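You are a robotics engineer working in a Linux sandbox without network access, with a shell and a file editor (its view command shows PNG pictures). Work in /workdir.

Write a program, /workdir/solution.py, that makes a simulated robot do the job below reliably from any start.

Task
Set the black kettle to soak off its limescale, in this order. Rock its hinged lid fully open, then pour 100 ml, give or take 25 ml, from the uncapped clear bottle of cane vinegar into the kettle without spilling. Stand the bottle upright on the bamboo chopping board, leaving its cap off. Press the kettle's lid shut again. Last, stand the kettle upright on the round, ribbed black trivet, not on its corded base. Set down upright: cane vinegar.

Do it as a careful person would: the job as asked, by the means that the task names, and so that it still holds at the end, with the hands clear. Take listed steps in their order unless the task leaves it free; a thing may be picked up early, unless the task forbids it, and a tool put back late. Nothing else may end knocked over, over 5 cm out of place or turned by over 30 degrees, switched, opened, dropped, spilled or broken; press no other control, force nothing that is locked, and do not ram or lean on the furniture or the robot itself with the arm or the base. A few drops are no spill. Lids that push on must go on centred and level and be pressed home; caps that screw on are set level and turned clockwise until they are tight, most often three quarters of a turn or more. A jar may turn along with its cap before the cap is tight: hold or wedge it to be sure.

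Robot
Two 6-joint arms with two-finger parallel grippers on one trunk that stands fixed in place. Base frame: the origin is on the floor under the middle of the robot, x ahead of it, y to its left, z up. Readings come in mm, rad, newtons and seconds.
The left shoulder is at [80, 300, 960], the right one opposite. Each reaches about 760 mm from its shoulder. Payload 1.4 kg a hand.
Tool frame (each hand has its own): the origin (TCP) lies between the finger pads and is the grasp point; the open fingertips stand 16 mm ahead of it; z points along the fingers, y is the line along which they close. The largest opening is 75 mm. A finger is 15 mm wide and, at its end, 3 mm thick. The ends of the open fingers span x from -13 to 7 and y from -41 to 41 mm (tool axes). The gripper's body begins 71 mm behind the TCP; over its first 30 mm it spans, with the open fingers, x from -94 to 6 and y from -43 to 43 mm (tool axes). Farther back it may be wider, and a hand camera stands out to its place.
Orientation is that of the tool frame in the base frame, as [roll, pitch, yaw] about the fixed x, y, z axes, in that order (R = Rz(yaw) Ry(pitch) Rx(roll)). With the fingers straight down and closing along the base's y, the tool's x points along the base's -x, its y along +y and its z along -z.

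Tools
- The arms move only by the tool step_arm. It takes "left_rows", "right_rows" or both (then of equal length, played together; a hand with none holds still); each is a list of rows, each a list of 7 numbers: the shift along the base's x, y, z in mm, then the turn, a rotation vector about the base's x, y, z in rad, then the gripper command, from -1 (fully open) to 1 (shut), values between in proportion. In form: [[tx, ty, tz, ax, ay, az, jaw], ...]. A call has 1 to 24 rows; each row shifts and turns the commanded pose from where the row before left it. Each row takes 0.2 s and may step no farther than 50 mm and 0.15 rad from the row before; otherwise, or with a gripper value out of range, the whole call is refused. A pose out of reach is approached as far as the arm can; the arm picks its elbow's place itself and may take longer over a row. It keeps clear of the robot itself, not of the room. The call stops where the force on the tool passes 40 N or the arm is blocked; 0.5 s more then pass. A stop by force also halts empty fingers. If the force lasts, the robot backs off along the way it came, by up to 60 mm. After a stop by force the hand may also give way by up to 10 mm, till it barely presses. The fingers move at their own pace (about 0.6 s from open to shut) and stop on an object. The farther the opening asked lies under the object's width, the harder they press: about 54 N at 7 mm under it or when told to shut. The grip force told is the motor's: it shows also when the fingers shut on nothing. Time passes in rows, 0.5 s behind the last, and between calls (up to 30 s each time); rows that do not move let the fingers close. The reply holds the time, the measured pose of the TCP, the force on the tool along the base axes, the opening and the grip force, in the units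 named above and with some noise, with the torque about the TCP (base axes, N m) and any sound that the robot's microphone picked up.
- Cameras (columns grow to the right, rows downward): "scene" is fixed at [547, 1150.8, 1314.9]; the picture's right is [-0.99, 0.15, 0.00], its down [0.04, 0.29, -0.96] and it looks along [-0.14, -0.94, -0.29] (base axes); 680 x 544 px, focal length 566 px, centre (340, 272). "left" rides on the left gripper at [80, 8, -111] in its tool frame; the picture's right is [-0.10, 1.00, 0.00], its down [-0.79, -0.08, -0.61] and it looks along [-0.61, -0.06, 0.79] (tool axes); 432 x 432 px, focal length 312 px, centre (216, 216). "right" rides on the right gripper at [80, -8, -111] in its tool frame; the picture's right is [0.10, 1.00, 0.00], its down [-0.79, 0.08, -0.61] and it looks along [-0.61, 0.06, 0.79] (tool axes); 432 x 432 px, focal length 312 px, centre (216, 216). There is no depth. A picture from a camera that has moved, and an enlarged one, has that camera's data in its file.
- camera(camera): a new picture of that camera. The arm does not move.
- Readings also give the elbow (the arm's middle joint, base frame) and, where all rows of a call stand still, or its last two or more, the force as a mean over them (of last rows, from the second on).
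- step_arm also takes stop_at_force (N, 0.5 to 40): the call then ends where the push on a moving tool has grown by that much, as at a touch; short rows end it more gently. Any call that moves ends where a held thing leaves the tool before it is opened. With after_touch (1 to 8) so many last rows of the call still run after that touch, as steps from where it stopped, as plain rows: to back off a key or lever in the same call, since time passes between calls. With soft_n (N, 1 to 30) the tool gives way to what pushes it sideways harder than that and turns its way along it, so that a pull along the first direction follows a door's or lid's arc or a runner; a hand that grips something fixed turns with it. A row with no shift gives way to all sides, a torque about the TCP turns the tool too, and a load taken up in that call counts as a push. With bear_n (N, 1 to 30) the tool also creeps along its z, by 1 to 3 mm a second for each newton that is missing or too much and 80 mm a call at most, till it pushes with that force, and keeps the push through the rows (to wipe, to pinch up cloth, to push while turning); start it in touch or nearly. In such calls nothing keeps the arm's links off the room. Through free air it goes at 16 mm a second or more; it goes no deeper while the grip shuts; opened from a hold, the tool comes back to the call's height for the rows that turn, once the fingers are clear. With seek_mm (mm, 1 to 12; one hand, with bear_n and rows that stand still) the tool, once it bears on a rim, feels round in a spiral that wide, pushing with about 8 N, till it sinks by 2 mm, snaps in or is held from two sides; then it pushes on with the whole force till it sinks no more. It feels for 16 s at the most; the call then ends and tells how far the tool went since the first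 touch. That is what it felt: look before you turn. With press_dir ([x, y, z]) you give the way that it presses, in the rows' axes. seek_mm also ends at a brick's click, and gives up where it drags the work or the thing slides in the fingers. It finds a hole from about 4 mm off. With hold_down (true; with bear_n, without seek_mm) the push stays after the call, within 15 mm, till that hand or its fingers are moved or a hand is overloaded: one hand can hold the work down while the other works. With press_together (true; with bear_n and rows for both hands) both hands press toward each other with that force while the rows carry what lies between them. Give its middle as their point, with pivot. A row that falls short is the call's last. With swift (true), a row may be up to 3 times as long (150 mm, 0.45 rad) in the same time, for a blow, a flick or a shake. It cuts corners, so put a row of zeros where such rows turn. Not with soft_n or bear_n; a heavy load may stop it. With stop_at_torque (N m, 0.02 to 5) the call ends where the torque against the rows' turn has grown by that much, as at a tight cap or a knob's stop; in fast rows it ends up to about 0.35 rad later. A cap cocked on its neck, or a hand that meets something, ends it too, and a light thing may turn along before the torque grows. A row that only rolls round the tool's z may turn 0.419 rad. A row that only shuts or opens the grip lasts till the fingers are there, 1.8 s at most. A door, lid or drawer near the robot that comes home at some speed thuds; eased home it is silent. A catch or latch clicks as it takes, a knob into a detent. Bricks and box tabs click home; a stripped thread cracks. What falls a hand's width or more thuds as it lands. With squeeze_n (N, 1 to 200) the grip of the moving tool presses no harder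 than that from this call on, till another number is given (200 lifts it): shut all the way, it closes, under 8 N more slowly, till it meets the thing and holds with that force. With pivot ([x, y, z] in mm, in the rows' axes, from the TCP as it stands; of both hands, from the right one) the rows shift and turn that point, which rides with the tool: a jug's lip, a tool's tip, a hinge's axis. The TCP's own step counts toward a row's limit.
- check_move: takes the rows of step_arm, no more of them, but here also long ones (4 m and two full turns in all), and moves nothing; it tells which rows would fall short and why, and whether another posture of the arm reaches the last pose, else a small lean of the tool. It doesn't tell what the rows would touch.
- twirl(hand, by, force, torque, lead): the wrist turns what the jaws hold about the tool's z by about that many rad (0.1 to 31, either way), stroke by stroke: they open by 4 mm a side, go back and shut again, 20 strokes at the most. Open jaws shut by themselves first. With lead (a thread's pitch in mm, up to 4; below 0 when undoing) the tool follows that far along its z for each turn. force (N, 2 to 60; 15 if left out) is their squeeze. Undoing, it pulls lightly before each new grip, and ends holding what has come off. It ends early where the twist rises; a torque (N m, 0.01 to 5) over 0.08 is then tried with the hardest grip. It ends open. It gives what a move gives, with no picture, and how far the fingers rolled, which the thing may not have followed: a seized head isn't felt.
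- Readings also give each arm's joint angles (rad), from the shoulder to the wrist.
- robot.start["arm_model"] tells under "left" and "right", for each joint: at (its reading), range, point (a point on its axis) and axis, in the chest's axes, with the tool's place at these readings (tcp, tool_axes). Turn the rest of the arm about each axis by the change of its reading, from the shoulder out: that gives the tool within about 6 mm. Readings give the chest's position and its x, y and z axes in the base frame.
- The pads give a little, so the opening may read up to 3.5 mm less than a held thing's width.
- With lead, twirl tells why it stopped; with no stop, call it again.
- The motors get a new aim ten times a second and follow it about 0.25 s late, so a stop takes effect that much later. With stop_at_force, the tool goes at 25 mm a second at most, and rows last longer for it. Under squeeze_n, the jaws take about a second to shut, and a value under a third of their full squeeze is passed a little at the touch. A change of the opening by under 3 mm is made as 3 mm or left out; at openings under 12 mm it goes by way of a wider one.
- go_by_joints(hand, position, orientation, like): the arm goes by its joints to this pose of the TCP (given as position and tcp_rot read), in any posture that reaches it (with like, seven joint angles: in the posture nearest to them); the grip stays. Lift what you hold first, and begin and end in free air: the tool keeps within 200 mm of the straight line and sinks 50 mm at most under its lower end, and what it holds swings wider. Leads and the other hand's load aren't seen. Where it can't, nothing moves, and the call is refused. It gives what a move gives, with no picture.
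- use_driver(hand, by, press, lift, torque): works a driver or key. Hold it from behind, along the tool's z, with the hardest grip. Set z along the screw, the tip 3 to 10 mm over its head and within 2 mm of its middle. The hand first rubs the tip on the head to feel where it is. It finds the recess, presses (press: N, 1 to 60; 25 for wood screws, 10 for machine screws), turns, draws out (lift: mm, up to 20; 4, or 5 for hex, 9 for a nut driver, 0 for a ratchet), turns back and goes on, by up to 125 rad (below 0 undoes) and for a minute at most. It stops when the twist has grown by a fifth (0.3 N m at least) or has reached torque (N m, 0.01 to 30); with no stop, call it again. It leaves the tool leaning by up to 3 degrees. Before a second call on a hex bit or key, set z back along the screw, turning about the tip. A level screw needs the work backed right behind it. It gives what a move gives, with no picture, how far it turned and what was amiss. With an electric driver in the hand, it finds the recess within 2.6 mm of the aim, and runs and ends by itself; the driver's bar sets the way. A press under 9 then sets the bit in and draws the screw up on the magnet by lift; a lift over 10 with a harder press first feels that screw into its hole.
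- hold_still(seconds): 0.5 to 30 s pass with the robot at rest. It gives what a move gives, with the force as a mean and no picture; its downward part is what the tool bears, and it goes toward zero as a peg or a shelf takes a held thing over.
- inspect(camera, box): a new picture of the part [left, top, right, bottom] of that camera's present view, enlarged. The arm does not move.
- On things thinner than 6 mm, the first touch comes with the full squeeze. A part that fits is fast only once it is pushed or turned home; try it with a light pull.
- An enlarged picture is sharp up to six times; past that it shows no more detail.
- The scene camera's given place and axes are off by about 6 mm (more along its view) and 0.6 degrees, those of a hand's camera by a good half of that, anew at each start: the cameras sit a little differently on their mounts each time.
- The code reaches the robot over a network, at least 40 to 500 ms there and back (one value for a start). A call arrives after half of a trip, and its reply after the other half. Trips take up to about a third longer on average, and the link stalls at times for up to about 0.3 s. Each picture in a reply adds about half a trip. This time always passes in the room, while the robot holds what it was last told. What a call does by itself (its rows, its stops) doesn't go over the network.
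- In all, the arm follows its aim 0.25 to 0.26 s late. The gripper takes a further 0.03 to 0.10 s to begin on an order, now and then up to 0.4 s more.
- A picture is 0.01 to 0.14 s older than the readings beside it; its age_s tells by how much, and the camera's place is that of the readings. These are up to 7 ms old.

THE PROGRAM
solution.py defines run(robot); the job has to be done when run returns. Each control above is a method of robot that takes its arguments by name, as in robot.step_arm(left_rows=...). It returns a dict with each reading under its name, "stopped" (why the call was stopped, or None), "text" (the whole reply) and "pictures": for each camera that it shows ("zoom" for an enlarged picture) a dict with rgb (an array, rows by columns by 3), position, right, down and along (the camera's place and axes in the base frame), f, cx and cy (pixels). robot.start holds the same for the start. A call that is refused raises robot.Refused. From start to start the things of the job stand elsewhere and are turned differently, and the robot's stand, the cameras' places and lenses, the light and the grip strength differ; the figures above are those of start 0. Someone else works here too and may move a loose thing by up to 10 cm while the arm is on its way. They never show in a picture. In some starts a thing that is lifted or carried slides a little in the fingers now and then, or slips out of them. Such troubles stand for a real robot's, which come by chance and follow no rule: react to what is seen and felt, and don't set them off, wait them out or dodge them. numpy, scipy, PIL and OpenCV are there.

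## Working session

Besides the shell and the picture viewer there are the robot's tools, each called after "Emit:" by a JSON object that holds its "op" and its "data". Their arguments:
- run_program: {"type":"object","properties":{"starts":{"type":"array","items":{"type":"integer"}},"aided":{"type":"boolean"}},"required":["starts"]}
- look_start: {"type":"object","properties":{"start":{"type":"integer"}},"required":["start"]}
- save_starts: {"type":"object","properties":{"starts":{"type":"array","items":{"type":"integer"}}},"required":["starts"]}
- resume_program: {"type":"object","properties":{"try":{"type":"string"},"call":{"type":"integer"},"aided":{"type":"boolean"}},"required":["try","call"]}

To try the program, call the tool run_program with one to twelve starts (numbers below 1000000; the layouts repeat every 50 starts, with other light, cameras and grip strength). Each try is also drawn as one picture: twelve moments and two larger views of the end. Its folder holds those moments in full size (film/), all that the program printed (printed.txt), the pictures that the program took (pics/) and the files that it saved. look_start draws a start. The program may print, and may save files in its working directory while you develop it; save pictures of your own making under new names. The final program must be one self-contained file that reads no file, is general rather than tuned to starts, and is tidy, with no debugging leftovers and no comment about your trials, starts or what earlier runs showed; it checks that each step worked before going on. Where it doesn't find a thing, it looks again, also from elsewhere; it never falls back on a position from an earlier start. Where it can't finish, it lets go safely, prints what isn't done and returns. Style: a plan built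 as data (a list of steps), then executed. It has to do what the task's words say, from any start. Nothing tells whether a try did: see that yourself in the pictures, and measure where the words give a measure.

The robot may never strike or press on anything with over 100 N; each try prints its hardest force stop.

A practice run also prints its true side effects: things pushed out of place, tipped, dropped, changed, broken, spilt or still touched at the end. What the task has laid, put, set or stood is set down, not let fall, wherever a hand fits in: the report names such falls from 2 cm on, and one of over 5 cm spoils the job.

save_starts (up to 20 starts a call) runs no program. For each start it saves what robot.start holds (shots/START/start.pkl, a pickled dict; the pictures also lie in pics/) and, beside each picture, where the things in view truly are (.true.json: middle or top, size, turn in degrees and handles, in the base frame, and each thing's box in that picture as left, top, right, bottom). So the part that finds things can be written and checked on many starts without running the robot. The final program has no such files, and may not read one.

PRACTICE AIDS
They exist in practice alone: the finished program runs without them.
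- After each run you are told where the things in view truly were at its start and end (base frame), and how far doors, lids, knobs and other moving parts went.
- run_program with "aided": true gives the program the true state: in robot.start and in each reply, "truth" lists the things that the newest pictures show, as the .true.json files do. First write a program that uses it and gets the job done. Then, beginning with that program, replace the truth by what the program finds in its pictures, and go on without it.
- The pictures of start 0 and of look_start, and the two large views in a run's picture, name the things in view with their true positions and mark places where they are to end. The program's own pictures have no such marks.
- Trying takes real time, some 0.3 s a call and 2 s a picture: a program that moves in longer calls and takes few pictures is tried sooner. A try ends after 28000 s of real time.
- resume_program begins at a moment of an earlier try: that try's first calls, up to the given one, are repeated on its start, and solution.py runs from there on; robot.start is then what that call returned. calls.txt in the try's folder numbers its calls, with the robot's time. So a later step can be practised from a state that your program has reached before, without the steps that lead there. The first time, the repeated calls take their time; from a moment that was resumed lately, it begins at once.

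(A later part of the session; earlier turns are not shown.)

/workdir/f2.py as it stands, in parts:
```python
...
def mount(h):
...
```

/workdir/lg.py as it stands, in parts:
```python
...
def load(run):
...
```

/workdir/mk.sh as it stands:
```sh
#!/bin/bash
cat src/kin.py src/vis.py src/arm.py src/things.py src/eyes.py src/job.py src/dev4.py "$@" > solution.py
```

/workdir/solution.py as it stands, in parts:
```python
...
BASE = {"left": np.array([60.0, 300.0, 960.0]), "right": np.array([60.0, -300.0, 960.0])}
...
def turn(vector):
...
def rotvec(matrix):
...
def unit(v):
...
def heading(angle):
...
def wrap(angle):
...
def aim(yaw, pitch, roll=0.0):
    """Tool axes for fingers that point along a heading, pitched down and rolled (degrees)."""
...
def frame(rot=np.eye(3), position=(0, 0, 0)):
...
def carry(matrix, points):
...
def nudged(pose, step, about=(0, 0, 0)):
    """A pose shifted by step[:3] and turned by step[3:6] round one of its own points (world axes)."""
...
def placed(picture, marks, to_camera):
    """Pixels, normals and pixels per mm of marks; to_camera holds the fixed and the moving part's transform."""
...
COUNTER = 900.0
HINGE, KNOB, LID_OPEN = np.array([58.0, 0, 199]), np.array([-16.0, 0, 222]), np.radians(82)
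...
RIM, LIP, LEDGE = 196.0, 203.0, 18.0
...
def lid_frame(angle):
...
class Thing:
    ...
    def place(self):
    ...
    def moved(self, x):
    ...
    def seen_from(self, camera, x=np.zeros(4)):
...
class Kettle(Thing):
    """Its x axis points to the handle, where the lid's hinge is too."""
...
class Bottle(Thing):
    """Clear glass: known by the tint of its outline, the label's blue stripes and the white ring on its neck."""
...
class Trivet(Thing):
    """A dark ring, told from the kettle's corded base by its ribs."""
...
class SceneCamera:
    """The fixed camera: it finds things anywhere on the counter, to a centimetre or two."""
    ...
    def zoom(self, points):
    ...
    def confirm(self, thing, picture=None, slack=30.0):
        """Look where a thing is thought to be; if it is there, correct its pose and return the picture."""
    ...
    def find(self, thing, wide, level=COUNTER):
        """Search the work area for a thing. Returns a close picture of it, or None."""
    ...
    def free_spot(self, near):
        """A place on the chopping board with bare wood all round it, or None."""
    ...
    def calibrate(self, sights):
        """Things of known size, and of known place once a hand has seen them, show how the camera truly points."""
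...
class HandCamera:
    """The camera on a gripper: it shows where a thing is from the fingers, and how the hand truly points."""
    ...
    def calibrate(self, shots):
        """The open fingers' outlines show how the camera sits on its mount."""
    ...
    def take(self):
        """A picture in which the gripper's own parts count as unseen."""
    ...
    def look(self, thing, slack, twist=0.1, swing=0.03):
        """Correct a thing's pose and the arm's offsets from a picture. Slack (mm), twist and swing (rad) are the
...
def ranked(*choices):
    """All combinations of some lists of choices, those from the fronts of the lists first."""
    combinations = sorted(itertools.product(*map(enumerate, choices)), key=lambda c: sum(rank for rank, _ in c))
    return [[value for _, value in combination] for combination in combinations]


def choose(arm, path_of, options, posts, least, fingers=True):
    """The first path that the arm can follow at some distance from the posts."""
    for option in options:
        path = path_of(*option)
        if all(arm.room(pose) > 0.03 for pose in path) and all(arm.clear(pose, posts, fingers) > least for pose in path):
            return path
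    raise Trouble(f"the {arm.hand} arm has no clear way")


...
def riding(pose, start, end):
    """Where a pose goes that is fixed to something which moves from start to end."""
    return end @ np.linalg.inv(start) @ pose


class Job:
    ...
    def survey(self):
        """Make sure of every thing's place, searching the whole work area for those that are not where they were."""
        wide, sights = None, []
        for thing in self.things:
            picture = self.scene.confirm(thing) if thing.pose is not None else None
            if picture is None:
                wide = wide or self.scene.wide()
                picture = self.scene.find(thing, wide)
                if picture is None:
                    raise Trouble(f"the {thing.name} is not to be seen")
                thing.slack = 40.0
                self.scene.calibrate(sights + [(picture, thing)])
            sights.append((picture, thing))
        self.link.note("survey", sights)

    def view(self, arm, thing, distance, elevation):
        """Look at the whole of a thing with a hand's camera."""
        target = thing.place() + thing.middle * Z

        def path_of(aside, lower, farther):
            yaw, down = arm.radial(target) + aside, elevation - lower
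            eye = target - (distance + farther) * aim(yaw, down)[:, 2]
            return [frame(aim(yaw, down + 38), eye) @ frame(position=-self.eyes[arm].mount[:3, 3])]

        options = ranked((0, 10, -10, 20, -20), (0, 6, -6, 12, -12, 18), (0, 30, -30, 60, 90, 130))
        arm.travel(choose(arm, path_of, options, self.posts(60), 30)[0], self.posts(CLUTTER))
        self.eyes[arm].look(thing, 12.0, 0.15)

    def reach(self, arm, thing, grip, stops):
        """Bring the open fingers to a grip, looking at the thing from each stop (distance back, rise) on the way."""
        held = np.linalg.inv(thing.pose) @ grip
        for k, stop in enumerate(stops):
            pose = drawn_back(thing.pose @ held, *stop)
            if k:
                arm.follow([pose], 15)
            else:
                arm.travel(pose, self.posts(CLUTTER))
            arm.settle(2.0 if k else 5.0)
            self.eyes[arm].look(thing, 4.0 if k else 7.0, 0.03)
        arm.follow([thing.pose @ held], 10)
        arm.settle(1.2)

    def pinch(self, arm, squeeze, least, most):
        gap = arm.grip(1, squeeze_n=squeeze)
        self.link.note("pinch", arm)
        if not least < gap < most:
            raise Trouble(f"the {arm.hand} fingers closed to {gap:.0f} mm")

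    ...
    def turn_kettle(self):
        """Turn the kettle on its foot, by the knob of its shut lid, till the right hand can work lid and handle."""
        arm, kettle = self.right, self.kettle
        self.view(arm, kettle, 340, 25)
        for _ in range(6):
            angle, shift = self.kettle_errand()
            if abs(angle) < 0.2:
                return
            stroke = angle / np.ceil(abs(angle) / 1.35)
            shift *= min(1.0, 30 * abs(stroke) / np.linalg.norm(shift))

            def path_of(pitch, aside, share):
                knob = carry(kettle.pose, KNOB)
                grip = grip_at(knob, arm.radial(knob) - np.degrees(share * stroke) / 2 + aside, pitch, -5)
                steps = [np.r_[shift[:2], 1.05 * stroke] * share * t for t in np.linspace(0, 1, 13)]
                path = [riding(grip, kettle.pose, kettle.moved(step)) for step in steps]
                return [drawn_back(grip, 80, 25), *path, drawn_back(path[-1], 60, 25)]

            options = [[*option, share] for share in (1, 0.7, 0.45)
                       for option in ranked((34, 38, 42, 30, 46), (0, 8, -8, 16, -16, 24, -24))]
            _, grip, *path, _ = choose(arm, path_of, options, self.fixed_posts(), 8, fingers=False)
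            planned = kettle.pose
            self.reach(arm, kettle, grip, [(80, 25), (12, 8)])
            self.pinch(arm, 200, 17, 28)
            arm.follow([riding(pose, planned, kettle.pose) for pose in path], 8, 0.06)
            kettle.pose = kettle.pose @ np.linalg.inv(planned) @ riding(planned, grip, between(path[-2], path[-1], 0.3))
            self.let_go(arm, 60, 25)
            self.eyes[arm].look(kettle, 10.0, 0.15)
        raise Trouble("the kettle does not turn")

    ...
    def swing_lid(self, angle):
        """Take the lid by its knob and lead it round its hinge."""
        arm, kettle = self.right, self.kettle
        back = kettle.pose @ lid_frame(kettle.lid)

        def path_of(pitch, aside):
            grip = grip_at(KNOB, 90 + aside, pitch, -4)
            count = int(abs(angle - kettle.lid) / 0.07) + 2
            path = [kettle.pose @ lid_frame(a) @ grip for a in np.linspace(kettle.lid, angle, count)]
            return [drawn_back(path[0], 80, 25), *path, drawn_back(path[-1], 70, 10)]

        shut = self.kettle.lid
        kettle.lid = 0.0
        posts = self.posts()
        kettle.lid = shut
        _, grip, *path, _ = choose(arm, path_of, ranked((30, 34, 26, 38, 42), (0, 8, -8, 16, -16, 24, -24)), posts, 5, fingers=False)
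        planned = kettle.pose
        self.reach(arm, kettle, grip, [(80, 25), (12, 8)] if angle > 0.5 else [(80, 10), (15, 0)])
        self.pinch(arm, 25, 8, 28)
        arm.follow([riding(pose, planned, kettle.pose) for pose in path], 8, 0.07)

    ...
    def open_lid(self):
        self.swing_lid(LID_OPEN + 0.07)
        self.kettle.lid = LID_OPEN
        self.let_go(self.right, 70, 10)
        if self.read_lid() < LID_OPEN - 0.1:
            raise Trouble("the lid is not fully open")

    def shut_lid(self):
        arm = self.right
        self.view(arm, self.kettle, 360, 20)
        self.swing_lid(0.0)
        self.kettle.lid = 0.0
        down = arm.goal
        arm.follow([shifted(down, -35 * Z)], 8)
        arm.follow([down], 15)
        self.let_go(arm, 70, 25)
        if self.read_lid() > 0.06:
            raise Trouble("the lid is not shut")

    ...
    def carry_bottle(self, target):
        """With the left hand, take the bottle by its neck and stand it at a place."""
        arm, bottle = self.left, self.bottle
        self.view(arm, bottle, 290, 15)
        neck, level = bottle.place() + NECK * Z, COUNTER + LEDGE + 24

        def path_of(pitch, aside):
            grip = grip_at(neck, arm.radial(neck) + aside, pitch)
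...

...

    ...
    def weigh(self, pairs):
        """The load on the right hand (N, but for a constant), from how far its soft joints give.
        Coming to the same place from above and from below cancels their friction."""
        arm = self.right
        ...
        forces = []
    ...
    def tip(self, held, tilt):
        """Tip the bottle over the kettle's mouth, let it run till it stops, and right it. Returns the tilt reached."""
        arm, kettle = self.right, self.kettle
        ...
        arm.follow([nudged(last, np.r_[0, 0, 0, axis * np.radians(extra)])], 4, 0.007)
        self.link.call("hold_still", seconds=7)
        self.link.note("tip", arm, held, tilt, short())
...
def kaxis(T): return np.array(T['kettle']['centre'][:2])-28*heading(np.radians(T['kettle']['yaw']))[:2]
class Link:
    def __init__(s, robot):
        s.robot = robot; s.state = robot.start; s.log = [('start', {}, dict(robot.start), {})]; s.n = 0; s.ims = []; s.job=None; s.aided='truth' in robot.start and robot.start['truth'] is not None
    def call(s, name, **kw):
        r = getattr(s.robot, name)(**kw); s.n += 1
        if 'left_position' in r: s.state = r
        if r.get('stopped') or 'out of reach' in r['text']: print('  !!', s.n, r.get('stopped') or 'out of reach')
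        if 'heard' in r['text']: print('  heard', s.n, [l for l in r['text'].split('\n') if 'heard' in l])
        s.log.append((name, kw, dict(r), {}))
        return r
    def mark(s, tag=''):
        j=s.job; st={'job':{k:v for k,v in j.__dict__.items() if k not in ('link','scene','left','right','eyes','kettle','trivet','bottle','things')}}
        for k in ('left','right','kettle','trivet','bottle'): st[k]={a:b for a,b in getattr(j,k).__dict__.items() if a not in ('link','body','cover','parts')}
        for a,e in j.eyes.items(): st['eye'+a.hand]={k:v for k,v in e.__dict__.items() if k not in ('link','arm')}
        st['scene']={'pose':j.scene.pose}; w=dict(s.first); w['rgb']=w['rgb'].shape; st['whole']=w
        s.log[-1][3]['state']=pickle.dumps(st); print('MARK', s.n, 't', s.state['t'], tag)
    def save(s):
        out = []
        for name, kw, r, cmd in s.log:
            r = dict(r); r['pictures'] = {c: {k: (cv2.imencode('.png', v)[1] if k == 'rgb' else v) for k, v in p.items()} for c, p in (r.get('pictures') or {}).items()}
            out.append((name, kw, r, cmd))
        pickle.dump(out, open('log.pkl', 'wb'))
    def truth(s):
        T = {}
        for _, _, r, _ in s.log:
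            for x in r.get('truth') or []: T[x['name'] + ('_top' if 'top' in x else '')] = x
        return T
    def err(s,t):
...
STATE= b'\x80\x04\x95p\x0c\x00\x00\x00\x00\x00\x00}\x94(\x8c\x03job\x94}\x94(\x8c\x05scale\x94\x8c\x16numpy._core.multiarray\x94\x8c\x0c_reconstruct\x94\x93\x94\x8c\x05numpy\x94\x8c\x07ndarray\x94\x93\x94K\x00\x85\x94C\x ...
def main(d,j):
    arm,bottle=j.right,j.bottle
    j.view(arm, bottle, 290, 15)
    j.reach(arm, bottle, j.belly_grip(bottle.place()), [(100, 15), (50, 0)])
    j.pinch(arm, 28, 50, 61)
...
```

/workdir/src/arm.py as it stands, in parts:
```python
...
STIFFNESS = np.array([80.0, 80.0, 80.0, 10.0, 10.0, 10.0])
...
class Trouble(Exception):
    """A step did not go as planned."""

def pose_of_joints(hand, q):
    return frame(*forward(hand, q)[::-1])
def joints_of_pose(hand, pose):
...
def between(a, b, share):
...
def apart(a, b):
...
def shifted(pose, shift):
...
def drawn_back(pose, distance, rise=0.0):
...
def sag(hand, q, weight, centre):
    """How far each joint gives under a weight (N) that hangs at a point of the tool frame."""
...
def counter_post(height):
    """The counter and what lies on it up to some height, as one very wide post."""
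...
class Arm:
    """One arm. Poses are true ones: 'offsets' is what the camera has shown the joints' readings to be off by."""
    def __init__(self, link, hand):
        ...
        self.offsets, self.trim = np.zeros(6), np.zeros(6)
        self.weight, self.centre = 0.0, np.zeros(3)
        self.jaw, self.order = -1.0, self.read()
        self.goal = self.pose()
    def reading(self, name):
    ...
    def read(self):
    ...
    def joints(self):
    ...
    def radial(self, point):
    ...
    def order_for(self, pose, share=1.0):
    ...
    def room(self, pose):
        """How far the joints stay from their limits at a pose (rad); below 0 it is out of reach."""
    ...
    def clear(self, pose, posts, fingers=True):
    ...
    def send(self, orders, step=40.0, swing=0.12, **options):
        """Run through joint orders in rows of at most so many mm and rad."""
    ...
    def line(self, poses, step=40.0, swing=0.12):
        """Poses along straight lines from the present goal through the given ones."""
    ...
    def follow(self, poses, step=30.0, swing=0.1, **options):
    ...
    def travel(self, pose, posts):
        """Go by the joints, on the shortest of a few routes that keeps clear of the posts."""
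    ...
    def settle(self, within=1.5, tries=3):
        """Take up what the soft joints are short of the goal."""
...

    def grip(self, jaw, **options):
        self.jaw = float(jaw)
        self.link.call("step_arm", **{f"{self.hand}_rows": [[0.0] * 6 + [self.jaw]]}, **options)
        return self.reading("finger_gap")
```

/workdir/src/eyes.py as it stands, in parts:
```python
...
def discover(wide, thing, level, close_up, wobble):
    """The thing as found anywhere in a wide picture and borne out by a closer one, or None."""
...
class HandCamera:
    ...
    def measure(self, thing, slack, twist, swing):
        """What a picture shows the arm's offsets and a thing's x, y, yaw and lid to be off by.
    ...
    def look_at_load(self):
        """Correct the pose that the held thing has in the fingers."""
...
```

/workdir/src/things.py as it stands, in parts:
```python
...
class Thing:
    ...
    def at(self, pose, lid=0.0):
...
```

```bash
cd /workdir && python3 - <<'EOF'
p='/workdir/src/arm.py'; s=open(p).read()
s=s.replace('''def pose_of_joints(hand, q):''','''class Link:
    """The robot's controls, with the newest readings kept at hand."""

    def __init__(self, robot):
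        self.robot, self.start, self.state = robot, robot.start, robot.start

    def call(self, control, **arguments):
        try:
            reply = getattr(self.robot, control)(**arguments)
        except self.robot.Refused as refusal:
            raise Trouble(f"{control} was refused: {refusal}") from refusal
        if "left_position" in reply:
            self.state = reply
        return reply


@dataclass
class Load:
    """A thing in the fingers: the tool's pose where it was taken, its own pose in the tool frame, the fingers' gap."""

    thing: object
    home: np.ndarray
    seat: np.ndarray
    gap: float


def pose_of_joints(hand, q):''')
s=s.replace('''        self.weight, self.centre = 0.0, np.zeros(3)
''','''        self.load, self.weight, self.centre, self.way_out = None, 0.0, np.zeros(3), None
''')
s=s.replace('''    def grip(self, jaw, **options):''','''    def anchor(self, order):
        """Give the arm a joint order as an absolute pose, so that no error is left over from earlier rows."""
        pose = pose_of_joints(self.hand, order)
        self.link.call("go_by_joints", hand=self.hand, position=pose[:3, 3].tolist(),
                       orientation=Rotation.from_matrix(pose[:3, :3]).as_euler("xyz").tolist(),
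                       like=list(self.reading("joint angles")))
        self.order = pose

    def grip(self, jaw, **options):''')
open(p,'w').write(s)
EOF
cat > src/job.py <<'EOF'


# ---------------------------------------------------------------- the job

REST = {"left": frame(aim(70, 46), (125, 478, 1200)), "right": frame(aim(0, 46), (250, -300, 1200))}
LOOKOUTS = {"left": [frame(aim(-30, 60), (265, 182, 1190)), frame(aim(5, 60), (295, 320, 1190))],
            "right": [frame(aim(20, 60), (282, -219, 1190))]}
CLUTTER = 100.0
NECK, BELLY, HANDLE_GRIP = 178.0, 88.0, np.array([125.0, 0, 102])
KETTLE_WEIGHT, BOTTLE_WEIGHT, NEWTONS_PER_ML = 11.8, 0.15, 0.0102
WANTED_ML, LEEWAY_ML = 100.0, 25.0
# How much (ml) the bottle's shape keeps back at each tilt (degrees).
TILTS = np.array([70.0, 74, 77, 80, 83, 86, 88, 90, 92, 94, 96])
KEPT_ML = np.array([349.0, 328, 302, 261, 207, 151, 114, 79, 48, 22, 7])


def ranked(*choices):
    """All combinations of some lists of choices, those from the fronts of the lists first."""
    combinations = sorted(itertools.product(*map(enumerate, choices)), key=lambda c: sum(rank for rank, _ in c))
    return [[value for _, value in combination] for combination in combinations]


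def choose(arm, path_of, options, posts, least, fingers=True):
    """The first path that the arm can follow at some distance from the posts."""
    for option in options:
        path = path_of(*option)
        if all(arm.room(pose) > 0.03 for pose in path) and all(arm.clear(pose, posts, fingers) > least for pose in path):
            return path
    raise Trouble(f"the {arm.hand} arm has no clear way")


def grip_at(point, yaw, pitch, depth=0.0):
    rot = aim(yaw, pitch)
    return frame(rot, point + depth * rot[:, 2])


def riding(pose, start, end):
    """Where a pose goes that is fixed to something which moves from start to end."""
    return end @ np.linalg.inv(start) @ pose


def at_height(pose, height):
    return shifted(pose, (height - pose[2, 3]) * Z)


def tilt_of(pose):
    return np.degrees(np.arccos(np.clip(pose[2, 2], -1, 1)))


def tilt_keeping(content):
    return np.interp(-content, -KEPT_ML, TILTS)


def aside(a, b):
    """The distance between two places, seen from above."""
    return np.linalg.norm(a[:2] - b[:2])


class Job:
    def __init__(self, link):
        self.link, self.scene = link, SceneCamera(link)
        self.left, self.right = Arm(link, "left"), Arm(link, "right")
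        self.eyes = {arm: HandCamera(link, arm) for arm in (self.right, self.left)}
        self.kettle, self.bottle, self.trivet = Kettle(), Bottle(), Trivet()
        self.things = [self.kettle, self.bottle, self.trivet]
        self.trivet_sighting, self.spot = None, None
        self.scale, self.tare, self.full, self.content, self.tilt_error = None, None, None, 220.0, 1.5

    # ---- getting about and looking

    def posts(self, clutter=25.0, without=None):
        known = [thing for thing in self.things if thing.pose is not None and thing is not without]
        return np.vstack([counter_post(clutter)] + [thing.posts() for thing in known])

    def level_at(self, place):
        """The height of what a thing stands on at a place."""
        on_trivet = self.trivet.pose is not None and aside(place, self.trivet.place()) < 85
        on_board = self.spot is not None and aside(place, self.spot) < 85
        return COUNTER + LEDGE * (on_trivet or on_board)

    def rest(self, arm):
        if apart(arm.goal, REST[arm.hand])[0] > 40:
            arm.travel(REST[arm.hand], self.posts(CLUTTER))

    def get_ready(self):
        for arm, eye in self.eyes.items():
            arm.follow([shifted(arm.goal, X * min(0.0, 245 - arm.goal[0, 3]))])
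            arm.travel(frame(aim(0, 46), (250, BASE[arm.hand][1], 1200)), self.posts(0))
            eye.calibrate()
            self.rest(arm)

    def from_lookouts(self, arm, seek):
        """The first thing that seek makes of a hand's pictures of the counter, or None."""
        found = None
        for pose in LOOKOUTS[arm.hand]:
            arm.travel(pose, self.posts(CLUTTER))
            found = seek(self.eyes[arm].take())
            if found is not None:
                break
        self.rest(arm)
        return found

    def sight(self, thing):
        """A thing as the scene camera shows it: where it was or, failing that, anywhere. None if it doesn't."""
        others = [t for t in self.things if thing is self.trivet and t is not thing and t.pose is not None]
        found = thing.pose is not None and self.scene.confirm(thing, others)
        for level in (COUNTER, COUNTER + LEDGE, COUNTER):
            found = found or self.scene.find(thing, level)
            if found and thing is not self.trivet and found.place()[2] != self.level_at(found.place()):
                found = None
        return found

    def survey(self):
        """Find every thing: with the scene camera or, where that fails, with the hands' cameras."""
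        sighted = []
        for thing in self.things:
            found, doubt = self.sight(thing), 12.0
            if found:
                sighted.append(found)
                self.scene.calibrate(sighted)
            for arm in self.eyes:
                if not found:
                    found, doubt = self.from_lookouts(arm, lambda p: discover(p, thing, COUNTER, lambda _: p, 0.04)), 25.0
            if not found:
                raise Trouble(f"the {thing.name} is not to be seen")
            thing.pose, thing.lid, thing.doubt = found.pose, found.lid, doubt
        for found in sighted:
            getattr(self, found.name).pose = found.pose
        self.trivet_sighting = next((found for found in sighted if found.name == "trivet"), None)
        self.link.note("survey", sighted)

    def check_trivet(self, arm):
        """Make sure that nobody has moved the trivet."""
        if self.trivet_sighting:
            covering = [thing.at(arm.pose() @ arm.load.seat) if thing is arm.load.thing else thing
                        for thing in (self.kettle, self.bottle)]
            found = self.scene.confirm(self.trivet_sighting, covering)
            self.link.note("trivet", found, self.trivet_sighting)
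            if not found or aside(found.place(), self.trivet_sighting.place()) > 20:
                raise Trouble("the trivet is not where it was last seen")

    def view(self, arm, thing, distance, elevation):
        """Look at the whole of a thing with a hand's camera."""
        target = thing.place() + thing.middle * Z

        def path_of(round_by, lower, farther):
            yaw, down = arm.radial(target) + round_by, elevation - lower
            eye = target - (distance + farther) * aim(yaw, down)[:, 2]
            return [frame(aim(yaw, down + 38), eye) @ frame(position=-self.eyes[arm].mount[:3, 3])]

        options = ranked((0, 10, -10, 20, -20), (0, 6, -6, 12, -12, 18), (0, 30, -30, 60, 90, 130))
        arm.travel(choose(arm, path_of, options, self.posts(60), 30)[0], self.posts(CLUTTER))
        self.eyes[arm].look(thing, max(thing.doubt, 12.0), 0.15)

    def make_sure_of(self, *things):
        for thing in things:
            if thing.doubt:
                self.view(self.right, thing, 335, 30 if thing is self.trivet else 25)

    # ---- taking hold and letting go

    def reach(self, arm, thing, grip, stops, jaw=-1.0):
        """Bring the open fingers to a grip, looking at the thing from each stop (distance back, rise) on the way."""
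        relative = np.linalg.inv(thing.pose) @ grip
        arm.jaw = jaw
        for k, stop in enumerate(stops):
            pose = drawn_back(thing.pose @ relative, *stop)
            if k:
                arm.way_out = (jaw, *stops[0])
                arm.follow([pose], 15)
            else:
                arm.travel(pose, self.posts(CLUTTER))
            arm.settle(2.0 if k else 5.0)
            self.eyes[arm].look(thing, 4.0 if k else 7.0, 0.03)
        arm.follow([thing.pose @ relative], 10)
        arm.settle(1.2)

    def pinch(self, arm, squeeze, least, most):
        gap = arm.grip(1, squeeze_n=squeeze)
        self.link.note("pinch", arm)
        if not least < gap < most:
            raise Trouble(f"the {arm.hand} fingers closed to {gap:.0f} mm")

    def take_up(self, arm, thing, weight):
        seat = np.linalg.inv(arm.goal) @ thing.pose
        arm.load = Load(thing, arm.goal, seat, arm.reading("finger_gap"))
        arm.weight, arm.centre = weight, carry(seat, 0.6 * thing.middle * Z)

    def holds(self, arm):
        return abs(arm.reading("finger_gap") - arm.load.gap) < 6

    def let_go(self, arm):
        """Open the fingers and draw them back the way they came."""
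        if arm.load:
            thing, pose = arm.load.thing, arm.pose() @ arm.load.seat
            yaw = np.arctan2(pose[1, 0], pose[0, 0])
            thing.pose = frame(turn(yaw * Z), (*pose[:2, 3], self.level_at(pose[:3, 3])))
        arm.load, arm.weight = None, 0.0
        if arm.way_out:
            jaw, back, rise = arm.way_out
            arm.grip(jaw)
            arm.goal, arm.trim, arm.way_out = arm.pose(), np.zeros(6), None
            arm.follow([drawn_back(arm.goal, 0.4 * back, 0.5 * rise), drawn_back(arm.goal, back, rise)], 15)
        arm.jaw = -1.0

    def put_back(self, arm):
        if arm.load and self.holds(arm):
            move = self.haul if arm.load.thing is self.kettle else self.stand_bottle
            move(arm, arm.load.home)
            self.let_go(arm)

    def withdraw(self):
        """Put back what is held, let go, and take both hands out of the way."""
        for arm in self.eyes:
            for action in (self.put_back, self.put_back, self.let_go, self.rest):
                with contextlib.suppress(Trouble):
                    action(arm)

    # ---- the kettle and its lid

    def kettle_errand(self):
        """The turn and the shift that would put the kettle close by the trivet, with its handle to the right."""
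        away = self.kettle.place() - self.trivet.place()
        shift = away * (212 / np.linalg.norm(away) - 1)
        return wrap(np.radians(self.right.radial(self.kettle.place() + shift) - 98) - self.kettle.yaw()), shift

    def walk_kettle(self, angle, shift):
        """Turn the kettle by the knob of its shut lid. Twisting it to and fro lets it shift without tipping."""
        arm, kettle = self.right, self.kettle
        twists = int(np.clip(np.linalg.norm(shift) / 22 - abs(angle) + 0.6, 0, 4))
        shift = shift * min(1.0, 25 * (abs(angle) + twists) / np.linalg.norm(shift))

        def path_of(pitch, round_by, share):
            end = 1.04 * share * angle
            turns = np.array([0, end] + [end - np.copysign(0.5, angle), end] * twists)
            run = np.r_[0, np.cumsum(np.abs(np.diff(turns)))]
            knob = carry(kettle.pose, KNOB)
            grip = grip_at(knob, arm.radial(knob) - np.degrees(turns.min() + turns.max()) / 2 + round_by, pitch, -5)
            marks = np.union1d(run, np.arange(0, run[-1], 0.1))[1:]
            steps = [np.r_[shift[:2] * share * mark / run[-1], np.interp(mark, run, turns)] for mark in marks]
            path = [riding(grip, kettle.pose, kettle.moved(step)) for step in steps]
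            return [drawn_back(grip, 80, 25), grip, *path, drawn_back(path[-1], 80, 25)]

        options = [[*option, share] for share in (1, 0.7, 0.45)
                   for option in ranked((34, 38, 42, 30, 46), (0, 8, -8, 16, -16, 24, -24))]
        _, grip, *path, _ = choose(arm, path_of, options, self.posts(), 8, fingers=False)
        planned = kettle.pose
        self.reach(arm, kettle, grip, [(80, 25), (12, 8)])
        self.pinch(arm, 200, 17, 28)
        self.take_up(arm, kettle, 0.0)
        try:
            arm.follow([riding(pose, planned, kettle.pose) for pose in path], 12, 0.07)
        finally:
            self.let_go(arm)
        self.eyes[arm].look(kettle, 8.0, 0.12)

    def turn_kettle(self):
        """Leave the kettle so that the right hand can work its lid and its handle."""
        self.make_sure_of(self.trivet, self.kettle)
        for _ in range(7):
            angle, shift = self.kettle_errand()
            self.link.note("errand", angle, shift)
            if abs(angle) < 0.17 and np.linalg.norm(shift) < 16:
                return
            self.walk_kettle(angle / np.ceil(abs(angle) / 1.3), shift)
        raise Trouble("the kettle does not turn")

    def swing_lid(self, angle):
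        """Take the lid by its knob and lead it round its hinge."""
        arm, kettle = self.right, self.kettle
        self.make_sure_of(kettle)

        def path_of(pitch, round_by):
            grip = grip_at(KNOB, 90 + round_by, pitch, -4)
            count = int(abs(angle - kettle.lid) / 0.07) + 2
            path = [kettle.pose @ lid_frame(a) @ grip for a in np.linspace(kettle.lid, angle, count)]
            return [drawn_back(path[0], 80, 25), *path, drawn_back(path[-1], 80, 25)]

        options = ranked((30, 34, 26, 38, 42), (0, 8, -8, 16, -16, 24, -24))
        posts = np.vstack([self.posts(without=kettle), kettle.at(kettle.pose).posts()])
        _, grip, *path, _ = choose(arm, path_of, options, posts, 5, fingers=False)
        planned = kettle.pose
        self.reach(arm, kettle, grip, [(80, 15), (15, 0)] if kettle.lid > 0.5 else [(80, 25), (12, 8)])
        self.pinch(arm, 25, 8, 28)
        arm.follow([riding(pose, planned, kettle.pose) for pose in path], 8, 0.07)
        kettle.lid = np.clip(angle, 0, LID_OPEN)

    def open_lid(self):
        if self.kettle.lid < 0.2:
            self.turn_kettle()
        self.swing_lid(LID_OPEN + 0.07)
        self.let_go(self.right)
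        self.eyes[self.right].look(self.kettle, 6.0, 0.05, 0.1)
        if self.kettle.lid < LID_OPEN - 0.1:
            raise Trouble("the lid is not fully open")

    def shut_lid(self):
        arm = self.right
        self.view(arm, self.kettle, 360, 20)
        self.swing_lid(0.0)
        shut = arm.goal
        arm.follow([shifted(shut, -35 * Z)], 8)
        arm.follow([shut], 15)
        self.let_go(arm)
        self.eyes[arm].look(self.kettle, 6.0, 0.05, 0.1)
        if self.kettle.lid > 0.06:
            raise Trouble("the lid is not shut")

    def haul(self, arm, end):
        """Lift the kettle, bring it over and ease it down. The soft arm lags too far under this weight to pause
        in the air, so it is all one slow call."""
        start = arm.goal
        height = max(start[2, 3], end[2, 3]) + 28
        over = [between(at_height(start, height), at_height(end, height), t) for t in np.linspace(0, 1, 9)]
        arm.goal = end
        arm.send([arm.order_for(start), *map(arm.order_for, over), arm.order_for(end), arm.order_for(end, 0.0)],
                 49, 0.148, stop_at_force=40)
        self.link.note("down", arm)
        if not self.holds(arm) or apart(arm.pose(), end)[0] > 25:
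            raise Trouble("the kettle has not come down where it should")

    def kettle_to_trivet(self):
        arm, kettle = self.right, self.kettle
        self.make_sure_of(self.trivet, kettle)
        target = self.trivet.place() + LEDGE * Z

        def path_of(pitch, round_by, spin):
            grip = kettle.pose @ grip_at(HANDLE_GRIP, 90 + round_by, pitch, 8)
            down = riding(grip, kettle.pose, nudged(kettle.pose, np.r_[target - kettle.place(), 0, 0, np.radians(spin)]))
            return [drawn_back(grip, 80, 15), grip, shifted(grip, 130 * Z), shifted(down, 130 * Z), down,
                    drawn_back(down, 80, 15)]

        turning = arm.radial(target) - arm.radial(kettle.place())
        options = ranked((20, 24, 28), (0, -6, 6), turning + np.array([-10, 0, -25, 15]))
        _, grip, _, _, down, _ = choose(arm, path_of, options, self.posts(10, kettle), 15)
        end = riding(kettle.pose, grip, down)
        self.reach(arm, kettle, grip, [(80, 15), (40, 5)], -0.4)
        self.pinch(arm, 200, 15, 30)
        self.take_up(arm, kettle, KETTLE_WEIGHT)
        self.check_trivet(arm)
        self.haul(arm, end @ np.linalg.inv(arm.load.seat))
        self.check_trivet(arm)
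        self.let_go(arm)
        self.eyes[arm].look(kettle, 8.0)
        self.rest(arm)
        if aside(kettle.place(), target) > 25:
            raise Trouble("the kettle is off the middle of the trivet")

    # ---- the bottle

    def check_seat(self, arm, most):
        """Make sure that the bottle is in the fingers and has slid no more than so many mm."""
        if not self.holds(arm):
            raise Trouble("the bottle has slipped from the fingers")
        self.eyes[arm].look_at_load()
        if apart(arm.load.home @ arm.load.seat, self.bottle.pose)[0] > most:
            raise Trouble("the bottle has slid in the fingers")

    def lift_bottle(self, arm, height):
        self.take_up(arm, self.bottle, BOTTLE_WEIGHT + NEWTONS_PER_ML * self.content)
        arm.send([arm.order_for(arm.goal, share) for share in (0.25, 0.5, 0.75, 1)], 10, 0.04)
        arm.follow([shifted(arm.goal, height * Z)], 8)
        arm.settle(4.0, 2)

    def stand_bottle(self, arm, end, check=None):
        """Bring the bottle to where the tool's pose would stand it, and lower it till it rests there."""
        foot = riding(self.bottle.pose, arm.load.home, end)[:3, 3]
        end = shifted(end, foot - (end @ arm.load.seat)[:3, 3])
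        height = end[2, 3] + COUNTER + LEDGE + 24 - foot[2]
        arm.follow([at_height(arm.goal, max(height, arm.goal[2, 3])), at_height(end, height)], 18)
        if check:
            check(arm)
        arm.follow([shifted(end, 12 * Z)], 10)
        arm.settle(3.0)
        path = arm.line([shifted(end, -8 * Z)], 3.0)
        arm.goal = end
        arm.send([arm.order_for(pose, 1 - (k + 1) / len(path)) for k, pose in enumerate(path)], 10, 0.04)
        if (arm.pose() @ arm.load.seat)[2, 3] > foot[2] + 3:
            arm.send([arm.order_for(shifted(end, -depth * Z), 0.0) for depth in (11, 14, 17)], 10, 0.04)
        self.link.note("down", arm)
        if (arm.pose() @ arm.load.seat)[2, 3] > foot[2] + 14:
            raise Trouble("something is under the bottle")

    def release_bottle(self, arm):
        self.let_go(arm)
        self.eyes[arm].look(self.bottle, 6.0)
        self.rest(arm)

    def carry_bottle(self, target, check=None):
        """With the left hand, take the bottle by its neck and stand it at a place."""
        arm, bottle = self.left, self.bottle
        self.rest(self.right)
        self.view(arm, bottle, 290, 15)
        neck, height = bottle.place() + NECK * Z, COUNTER + LEDGE + 24 + NECK

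        def path_of(pitch, round_by):
            grip = grip_at(neck, arm.radial(neck) + round_by, pitch)
            end = grip_at(target + NECK * Z, arm.radial(target) + round_by, pitch)
            over = [between(at_height(grip, height), at_height(end, height), t) for t in (0, 0.5, 1)]
            return [drawn_back(grip, 90, 15), grip, *over, end, drawn_back(end, 90, 15)]

        options = ranked((12, 8, 16, 4, 20, 0, 25, -4, 30, -8), (0, 10, -10, 20, -20))
        _, grip, *_, end, _ = choose(arm, path_of, options, self.posts(20, bottle), 15)
        self.reach(arm, bottle, grip, [(90, 15), (30, 0)])
        self.pinch(arm, 30, 20, 32)
        self.lift_bottle(arm, height - neck[2])
        self.check_seat(arm, 10)
        self.stand_bottle(arm, end, check)
        self.release_bottle(arm)
        if aside(bottle.place(), target) > 30:
            raise Trouble("the bottle does not stand where it should")

    def bottle_to_trivet(self):
        self.make_sure_of(self.trivet)
        if aside(self.bottle.place(), self.trivet.place()) > 30:
            self.carry_bottle(self.trivet.place() + LEDGE * Z, self.check_trivet)

    def bottle_to_board(self):
        if self.spot is None:
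            self.spot = free_spot(self.scene.take(), self.trivet.place())
        if self.spot is None:
            self.spot = self.from_lookouts(self.left, lambda picture: free_spot(picture, self.trivet.place()))
        if self.spot is None:
            raise Trouble("no free place on the chopping board is to be seen")
        self.link.note("spot", self.spot)
        if aside(self.bottle.place(), self.spot) > 30:
            self.carry_bottle(self.spot)

    # ---- weighing and pouring

    def belly_grip(self, foot):
        arm = self.right

        def path_of(pitch, round_by):
            grip = grip_at(foot + BELLY * Z, arm.radial(foot) + round_by, pitch, 2)
            return [drawn_back(grip, 100, 15), grip, shifted(grip, 90 * Z)]

        options = ranked((18, 21, 24, 27, 30), (0, -8, 8, -16, 16, -24, 24))
        return choose(arm, path_of, options, self.posts(18, self.bottle), 12)[1]

    def weigh(self):
        """The load on the right hand (N, but for a constant), from how far its soft joints give.
        Coming to the same place from above and from below cancels their friction."""
        arm = self.right
        arm.trim = np.zeros(6)
        arm.follow([self.scale], 20)
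        order, dither, gives = arm.order_for(self.scale), np.array([0, 0.03, 0.03, 0.06, 0, 0]), []
        arm.anchor(order)
        for side in [-1] + [1, -1] * 4:
            arm.send([order + side * share * dither for share in (0.6, 1, 0.75, 0.5, 0.25, 0, 0)], 49, 0.148)
            gives.append(arm.joints() - order)
        per_newton = sag("right", joints_of_pose("right", self.scale), 1.0, np.zeros(3))
        trust = STIFFNESS * per_newton * (0, 1, 1, 1, 0, 0)
        self.link.note("weigh", np.array(gives[1:]), per_newton, trust)
        return np.mean(gives[1:], 0) @ trust / (per_newton @ trust)

    def weigh_empty_hand(self):
        self.make_sure_of(self.trivet)
        self.scale = shifted(self.belly_grip(self.trivet.place() + LEDGE * Z), 55 * Z)
        self.right.travel(self.scale, self.posts(CLUTTER))
        self.tare = self.weigh()

    def weigh_bottle(self):
        self.content = (self.weigh() - self.tare - BOTTLE_WEIGHT) / NEWTONS_PER_ML
        self.full = self.full or self.content
        self.right.weight = BOTTLE_WEIGHT + NEWTONS_PER_ML * self.content

    def tip(self, tilt):
        """Tip the bottle over the kettle's mouth, let it run till it stops, and right it. Returns the tilt reached."""
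        arm, kettle, seat = self.right, self.kettle, self.right.load.seat
        facing = np.arctan2(*self.scale[1::-1, 2])
        upright = turn(Z * (facing - np.arctan2(*arm.load.home[1::-1, 2]))) @ self.bottle.pose[:3, :3]

        def pose_at(degrees, yaw):
            a, along = np.radians(degrees), heading(yaw)
            rot = turn(along * a) @ turn(Z * (yaw - facing)) @ upright
            height = max(60, 67 / np.tan(a) + 29 / np.sin(a) + 28)
            lip = kettle.place() + (RIM + height) * Z - 20 * np.cross(along, Z)
            return frame(rot, lip - rot @ (LIP * Z)) @ np.linalg.inv(seat)

        def path_of(round_by):
            poses = [pose_at(a, kettle.yaw() + np.radians(90 + round_by)) for a in (55, 62, 68, tilt - 6, tilt - 3, tilt)]
            return [at_height(between(self.scale, poses[0], 0.4), poses[0][2, 3]), *poses]

        options = ranked((0, 8, -8, 16, -16, 24, -24))
        *lead, nearer, near, last = choose(arm, path_of, options, self.posts(without=self.bottle), 5, fingers=False)
        try:
            arm.follow(lead, 20, 0.09)
            arm.settle(3.0)
            if np.linalg.norm(self.eyes[arm].measure(kettle, 8.0, 0.05, 0.05)[1][:2]) > 18:
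                raise Trouble("the kettle is not where it was last seen")
            arm.follow([nearer, near], 6, 0.012)
            behind = tilt - 3 - tilt_of(arm.pose() @ seat)
            axis = unit(np.cross(Z, (last @ seat)[:3, 2]))
            arm.follow([nudged(last, np.r_[0, 0, 0, axis * np.radians(behind)])], 4, 0.007)
            self.link.call("hold_still", seconds=7)
            self.link.note("tip", arm, seat, tilt)
            return tilt_of(arm.pose() @ seat)
        finally:
            now = tilt_of(arm.pose() @ seat)
            arm.follow([pose for pose in lead[::-1] if tilt_of(pose @ seat) < now] + [self.scale], 20, 0.07)

    def pour(self):
        """Pour in two or three goes. Each is weighed, which also shows what tilt the next one needs."""
        arm, bottle = self.right, self.bottle
        self.bottle_to_trivet()
        self.make_sure_of(self.kettle)
        if self.kettle.lid < LID_OPEN - 0.15:
            self.open_lid()
        self.view(arm, bottle, 290, 15)
        self.reach(arm, bottle, self.belly_grip(bottle.place()), [(100, 15), (50, 0)])
        self.pinch(arm, 28, 50, 61)
        self.lift_bottle(arm, 50)
        self.check_seat(arm, 12)
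        self.weigh_bottle()
        for _ in range(6):
            missing = WANTED_ML - (self.full - self.content)
            if missing < 10:
                break
            self.check_seat(arm, 20)
            wish = self.content - (60 if missing > 85 else missing - 2)
            reached = self.tip(tilt_keeping(wish) + self.tilt_error)
            self.weigh_bottle()
            self.tilt_error = reached - tilt_keeping(self.content)
            self.link.note("poured", self.full, self.content, reached, self.tilt_error)
        self.check_seat(arm, 30)
        self.stand_bottle(arm, arm.load.home)
        self.release_bottle(arm)
        poured = self.full - self.content
        if poured < WANTED_ML - LEEWAY_ML:
            raise Trouble(f"only {poured:.0f} ml have run out")
        print(f"Poured {poured:.0f} ml by weight" + ", which is too much" * bool(poured > WANTED_ML + LEEWAY_ML))

    def check_result(self):
        self.survey()
        if aside(self.bottle.place(), self.spot) > 60 or aside(self.kettle.place(), self.trivet.place()) > 60:
            raise Trouble("the bottle or the kettle is not in its place")


# ---------------------------------------------------------------- the plan

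TRIES = 5
PLAN = [
    ("take the hands out of the view", Job.get_ready),
    ("find the kettle, the bottle and the trivet", Job.survey),
    ("turn the kettle so that its lid and handle are in reach", Job.turn_kettle),
    ("rock the lid fully open", Job.open_lid),
    ("weigh the empty pouring hand", Job.weigh_empty_hand),
    ("pass the bottle to the pouring hand by way of the trivet", Job.bottle_to_trivet),
    ("pour 100 ml of vinegar into the kettle", Job.pour),
    ("stand the bottle on the chopping board", Job.bottle_to_board),
    ("press the lid shut", Job.shut_lid),
    ("stand the kettle on the trivet", Job.kettle_to_trivet),
    ("see that all stands where it should", Job.check_result),
]


def carry_out(job, words, step):
    """Try a step until its checks pass. After any trouble the hands withdraw and everything is looked at anew."""
    for attempt in range(TRIES):
        try:
            if attempt and step is not Job.survey:
                job.survey()
            step(job)
            return True
        except (Trouble, ValueError, IndexError, cv2.error) as trouble:
            print(f"Trouble with '{words}': {trouble}")
            job.link.note("trouble")
            job.withdraw()
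    return False


def run(robot):
    job = Job(Link(robot))
    for number, (words, step) in enumerate(PLAN):
        if not carry_out(job, words, step):
            print("Not done: " + "; ".join(words for words, _ in PLAN[number:]))
            return
    print("Done")
EOF
cat > src/dev5.py <<'EOF'

import pickle, traceback
PEEK=True
def kaxis(T): return np.array(T['kettle']['centre'][:2])-28*heading(np.radians(T['kettle']['yaw']))[:2]
NOTES=[]
def out(*a): NOTES.append(' '.join(str(v) for v in a))
class DevLink(Link):
    def __init__(s, robot):
        super().__init__(robot); s.log = [('start', {}, dict(robot.start), {})]; s.n = 0; s.job=None
    def call(s, name, **kw):
        r = super().call(name, **kw); s.n += 1
        if r.get('stopped') or 'out of reach' in r['text']: out('  !!', s.n, r.get('stopped') or 'out of reach')
        if 'heard' in r['text']: out('  heard', s.n, [l for l in r['text'].split('\n') if 'heard' in l])
        s.log.append((name, kw, dict(r), {}))
        return r
    def mark(s, tag=''):
        j=s.job; st={'job':{k:v for k,v in j.__dict__.items() if k not in ('link','scene','left','right','eyes','kettle','trivet','bottle','things','trivet_sighting')}}
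        st['ts']=j.trivet_sighting.pose if j.trivet_sighting else None
        for k in ('left','right','kettle','trivet','bottle'): st[k]={a:b for a,b in getattr(j,k).__dict__.items() if a not in ('link','body','cover','picture','load')}
        for a,e in j.eyes.items(): st['eye'+a.hand]={k:v for k,v in e.__dict__.items() if k not in ('link','arm')}
        st['scene']=j.scene.whole.pose; w=dict(s.start['pictures']['scene']); w['rgb']=w['rgb'].shape; st['whole']=w
        s.log[-1][3]['state']=pickle.dumps(st); out('MARK', s.n, 't', s.state['t'], tag)
    def save(s):
        o = []
        for name, kw, r, cmd in s.log:
            r = dict(r); r['pictures'] = {c: {k: (cv2.imencode('.png', v)[1] if k == 'rgb' else v) for k, v in p.items()} for c, p in (r.get('pictures') or {}).items()}
            o.append((name, kw, r, cmd))
        pickle.dump(o, open('log.pkl', 'wb')); open('notes.txt','w').write('\n'.join(NOTES)+'\n')
    def truth(s):
        T = {}
        for _, _, r, _ in s.log:
            for x in r.get('truth') or []: T[x['name'] + ('_top' if 'top' in x else '')] = x
        return T
    def err(s,t):
        T=s.truth(); k={'bottle':'cane vinegar bottle'}.get(t.name,t.name)
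        if k not in T: return ''
        c=kaxis(T) if k=='kettle' else T[k]['centre'][:2]
        return f"err {(t.place()[:2]-c).round()} tilt {T[k]['tilt']}"+(' yaw %.0f lid %.0f/%s'%(np.degrees(wrap(t.yaw()-np.radians(T[k]['yaw']))),np.degrees(t.lid),T.get('kettle lid',{}).get('now')) if k=='kettle' else '')
    def overlay(s,pic,tc,thing):
        im=cv2.resize((255*(pic.rgb/255.)**.75).astype(np.uint8),None,fx=1.5,fy=1.5,interpolation=cv2.INTER_CUBIC)
        h=cv2.resize(pic.seen,im.shape[1::-1])<.5; im[h]=im[h]*0.8+np.array([0,0,50])
        for m,c in zip(thing.marks(tc),[(255,0,0),(255,128,0),(255,255,0),(255,255,0),(255,0,255)]):
            if len(m.points):
                for p in placed(pic,m,tc)[0]: cv2.circle(im,tuple(int(round(v)) for v in np.clip((p+.5)*1.5-.5,-999,2999)),1,c,-1)
        cv2.imwrite('o%03d_%s.jpg'%(s.n,thing.name),im[:,:,::-1])
    def peek(s,P,half=150):
        s.job.scene.zoom(np.asarray(P)+np.array([(a,0,b) for a in (-1,1) for b in (-1,1)])*half)
    def note(s,tag,*a):
        if tag=='look':
            pic,tc,t,x,spread,share=a; s.overlay(pic,tc,t)
            out('   look',s.n,t.name,'share %.2f'%share,'x',(x/spread).round(1),s.err(t.at(t.moved(x[6:]),t.lid+x[9])))
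        elif tag=='seat':
            pic,tc,t,x,share=a; s.overlay(pic,tc,t); out('   seat',s.n,'share %.2f'%share,x[:3].round(1),np.degrees(x[3:]).round(1))
        elif tag=='survey':
            for t in a[0]: out('   survey',s.n,t.name,'%.2f'%t.share,t.place().round(),s.err(t)); s.overlay(t.picture,t.seen_from(s.job.scene.whole.pose),t)
        elif tag=='trivet':
            f,t=a; out('   trivet',s.n,f and ('%.2f'%f.share,(f.place()-t.place()).round()))
            if f: s.overlay(f.picture,f.seen_from(f.picture.pose),f)
        elif tag in ('pinch','down'):
            say(a[0],tag)
            if PEEK and tag=='down': s.peek((a[0].pose()@a[0].load.seat)[:3,3]+80*Z,130); t=a[0].load.thing; out('     ',s.err(t.at(a[0].pose()@a[0].load.seat)),'foot %.0f'%(a[0].pose()@a[0].load.seat)[2,3])
        elif tag=='weigh':
            g,pn,tr=a; W=g@tr/(pn@tr); m=(W[0::2]+W[1::2])/2
            out('   weigh',s.n,'%.3f sd %.3f'%(m.mean(),m.std(ddof=1)),'joints',(g[:,1:4]/pn[1:4]).mean(0),'band %.2f'%((W[0::2]-W[1::2]).mean()/2))
        elif tag=='tip':
            arm,held,tilt=a; say(arm,'tip %.1f at %.2f'%(tilt,tilt_of(arm.pose()@held)))
            if PEEK:
                s.peek(s.job.kettle.place()+Z*230,170); b=s.truth().get('cane vinegar bottle')
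                if b: out('     true tilt',b['tilt'],'err',(carry(arm.pose()@held,101.5*Z)-b['centre']).round())
        elif tag=='trouble': out('TROUBLE',s.n,traceback.format_exc()[-600:]); s.call('camera',camera='scene')
        else: out('  ',tag,s.n,*[np.round(v,2) if isinstance(v,(float,np.ndarray)) else v for v in a])
def say(a, tag=''):
    e = a.pose(); g = a.goal
    out('  ',tag,a.link.n, 't', a.link.state['t'], 'p', e[:3, 3].round(), 'off', (e - g)[:3, 3].round(1), np.degrees(rotvec(e[:3, :3] @ g[:3, :3].T)).round(1), 'lag %.0f' % apart(a.read(), a.order)[0], 'gap', a.reading('finger_gap'),'ofs',np.degrees(a.offsets).round(1))
def main(d,j,first=0,last=99):
    for words,step in PLAN[first:last]:
        if not carry_out(j,words,step): print('NOT DONE',words); return
        d.mark(step.__name__)
def run(robot):
    np.set_printoptions(precision=2, suppress=True, linewidth=220)
    d = DevLink(robot); st=pickle.loads(STATE) if 'STATE' in globals() else None
    if st: w=st['whole']; w['rgb']=np.zeros(w['rgb'],np.uint8); d.start={'pictures':{'scene':w}}
    j=d.job=Job(d)
    if st:
        j.__dict__.update(st['job']); j.scene.whole.pose=st['scene']
        for k in ('left','right','kettle','trivet','bottle'): getattr(j,k).__dict__.update(st[k])
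        for a,e in j.eyes.items(): e.__dict__.update(st['eye'+a.hand])
        if st['ts'] is not None: j.trivet_sighting=j.trivet.at(st['ts'])
    try: main(d, j, *globals().get('STEPS',()))
    except Exception: traceback.print_exc(file=__import__('sys').stdout)
    finally: d.save()
EOF
sed -i 's/dev4/dev5/' mk.sh && ./mk.sh && python3 -m pyflakes solution.py 2>/dev/null | head; python3 -c "import solution"
```

```text
(no output)
```

Emit:
{"op": "run_program", "data": {"starts": [1,14], "aided": true}}

```text
start 1: the program ran to its end; ended at 576 s after 385 calls; force stops 0; side effects: none; picture: runs/025_start1/film.png
truly, at the start (base frame, mm): kettle lid middle [520.0, -240.0, 1099.0], turned to -0.0 degrees (shut 0.0, open 82.0); cane vinegar bottle middle [666.0, 137.0, 1001.0], turned 17.0 degrees; kettle middle [535.0, -216.0, 998.0], turned 60.0 degrees; chopping board top [610.0, 470.0, 918.0], turned -90.0 degrees; trivet top [503.0, 23.0, 918.0], turned -1.0 degrees; bottle cap middle [550.0, 190.0, 909.0], turned -90.0 degrees; mug middle [530.0, -460.0, 947.0], turned -150.0 degrees; spotted baking dish middle [550.0, 500.0, 939.0], turned -105.0 degrees; kettle switch middle [630.0, -243.0, 922.0], turned to -0.0 degrees (shut 0.0, open 14.0); trivet middle [503.0, 23.0, 909.0], turned -1.0 degrees; browned chicken drumstick middle [580.0, 464.0, 947.0], turned -90.0 degrees; browned chicken thigh middle [534.0, 540.0, 946.0], turned -90.0 degrees; bamboo chopping board middle [615.0, 469.0, 914.0], turned -92.0 degrees; crockery cupboard door middle [455.0, 287.0, 510.0], turned to 0.0 degrees (shut 0.0, open 94.0)
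truly, at the end (base frame, mm): kettle lid middle [466.0, -177.0, 1099.0], turned to -0.0 degrees (shut 0.0, open 82.0); cane vinegar bottle middle [516.0, 26.0, 1019.0], turned -3.0 degrees; kettle middle [472.0, -205.0, 998.0], turned -76.0 degrees; chopping board top [610.0, 470.0, 918.0], turned -90.0 degrees; trivet top [503.0, 23.0, 918.0], turned -1.0 degrees; mug middle [530.0, -460.0, 947.0], turned -150.0 degrees
truly, parts that move: kettle lid turns from 0 (shut) to 82 (open) degrees: -0 at the start, -0 to 82 on the way, -0 at the end; kettle switch turns from 0 (shut) to 14 (open) degrees: -0 at the start, -0 to -0 on the way, 0 at the end; crockery cupboard door turns from 0 (shut) to 94 (open) degrees: 0 at the start, 0 to 0 on the way, 0 at the end
Trouble with 'pour 100 ml of vinegar into the kettle': the kettle is not where it was last seen
Trouble with 'pour 100 ml of vinegar into the kettle': the kettle is not where it was last seen
Trouble with 'pour 100 ml of vinegar into the kettle': the kettle is not where it was last seen
Trouble with 'pour 100 ml of vinegar into the kettle': the kettle is not where it was last seen
Trouble with 'pour 100 ml of vinegar into the kettle': the kettle is not where it was last seen
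NOT DONE pour 100 ml of vinegar into the kettle

start 14: the program ran to its end; ended at 541 s after 339 calls; force stops 0; side effects: none; picture: runs/025_start14/film.png
truly, at the start (base frame, mm): kettle lid middle [573.0, -330.0, 1099.0], turned to -0.0 degrees (shut 0.0, open 82.0); cane vinegar bottle middle [644.0, 124.0, 1001.0], turned -88.0 degrees; kettle middle [581.0, -303.0, 998.0], turned 73.0 degrees; trivet top [530.0, -10.0, 918.0], turned -90.0 degrees; spotted baking dish middle [550.0, 450.0, 939.0], turned -105.0 degrees; bottle cap middle [550.0, 140.0, 909.0], turned -90.0 degrees; browned chicken thigh middle [534.0, 490.0, 946.0], turned -90.0 degrees; browned chicken drumstick middle [580.0, 414.0, 947.0], turned -90.0 degrees; bamboo chopping board middle [615.0, 419.0, 914.0], turned -92.0 degrees; trivet middle [530.0, -10.0, 909.0], turned -90.0 degrees; kettle switch middle [681.0, -309.0, 922.0], turned to -0.0 degrees (shut 0.0, open 14.0); crockery cupboard door middle [455.0, 237.0, 510.0], turned to 0.0 degrees (shut 0.0, open 94.0)
truly, at the end (base frame, mm): kettle lid middle [557.0, -265.0, 1156.0], turned to 82.0 degrees (shut 0.0, open 82.0); cane vinegar bottle middle [556.0, -8.0, 1019.0], turned -106.0 degrees; kettle middle [558.0, -244.0, 998.0], turned -93.0 degrees; trivet top [530.0, -10.0, 918.0], turned -90.0 degrees; kettle switch middle [460.0, -262.0, 922.0], turned to 0.0 degrees (shut 0.0, open 14.0); mug middle [530.0, -510.0, 947.0], turned -150.0 degrees
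truly, parts that move: kettle lid turns from 0 (shut) to 82 (open) degrees: -0 at the start, -0 to 82 on the way, 82 at the end; kettle switch turns from 0 (shut) to 14 (open) degrees: -0 at the start, -0 to -0 on the way, 0 at the end; crockery cupboard door turns from 0 (shut) to 94 (open) degrees: 0 at the start, 0 to 0 on the way, 0 at the end
Trouble with 'pour 100 ml of vinegar into the kettle': the kettle is not where it was last seen
Trouble with 'pour 100 ml of vinegar into the kettle': the kettle is not where it was last seen
Trouble with 'pour 100 ml of vinegar into the kettle': the kettle is not where it was last seen
Trouble with 'pour 100 ml of vinegar into the kettle': the kettle is not where it was last seen
Trouble with 'pour 100 ml of vinegar into the kettle': the kettle is not where it was last seen
NOT DONE pour 100 ml of vinegar into the kettle
```

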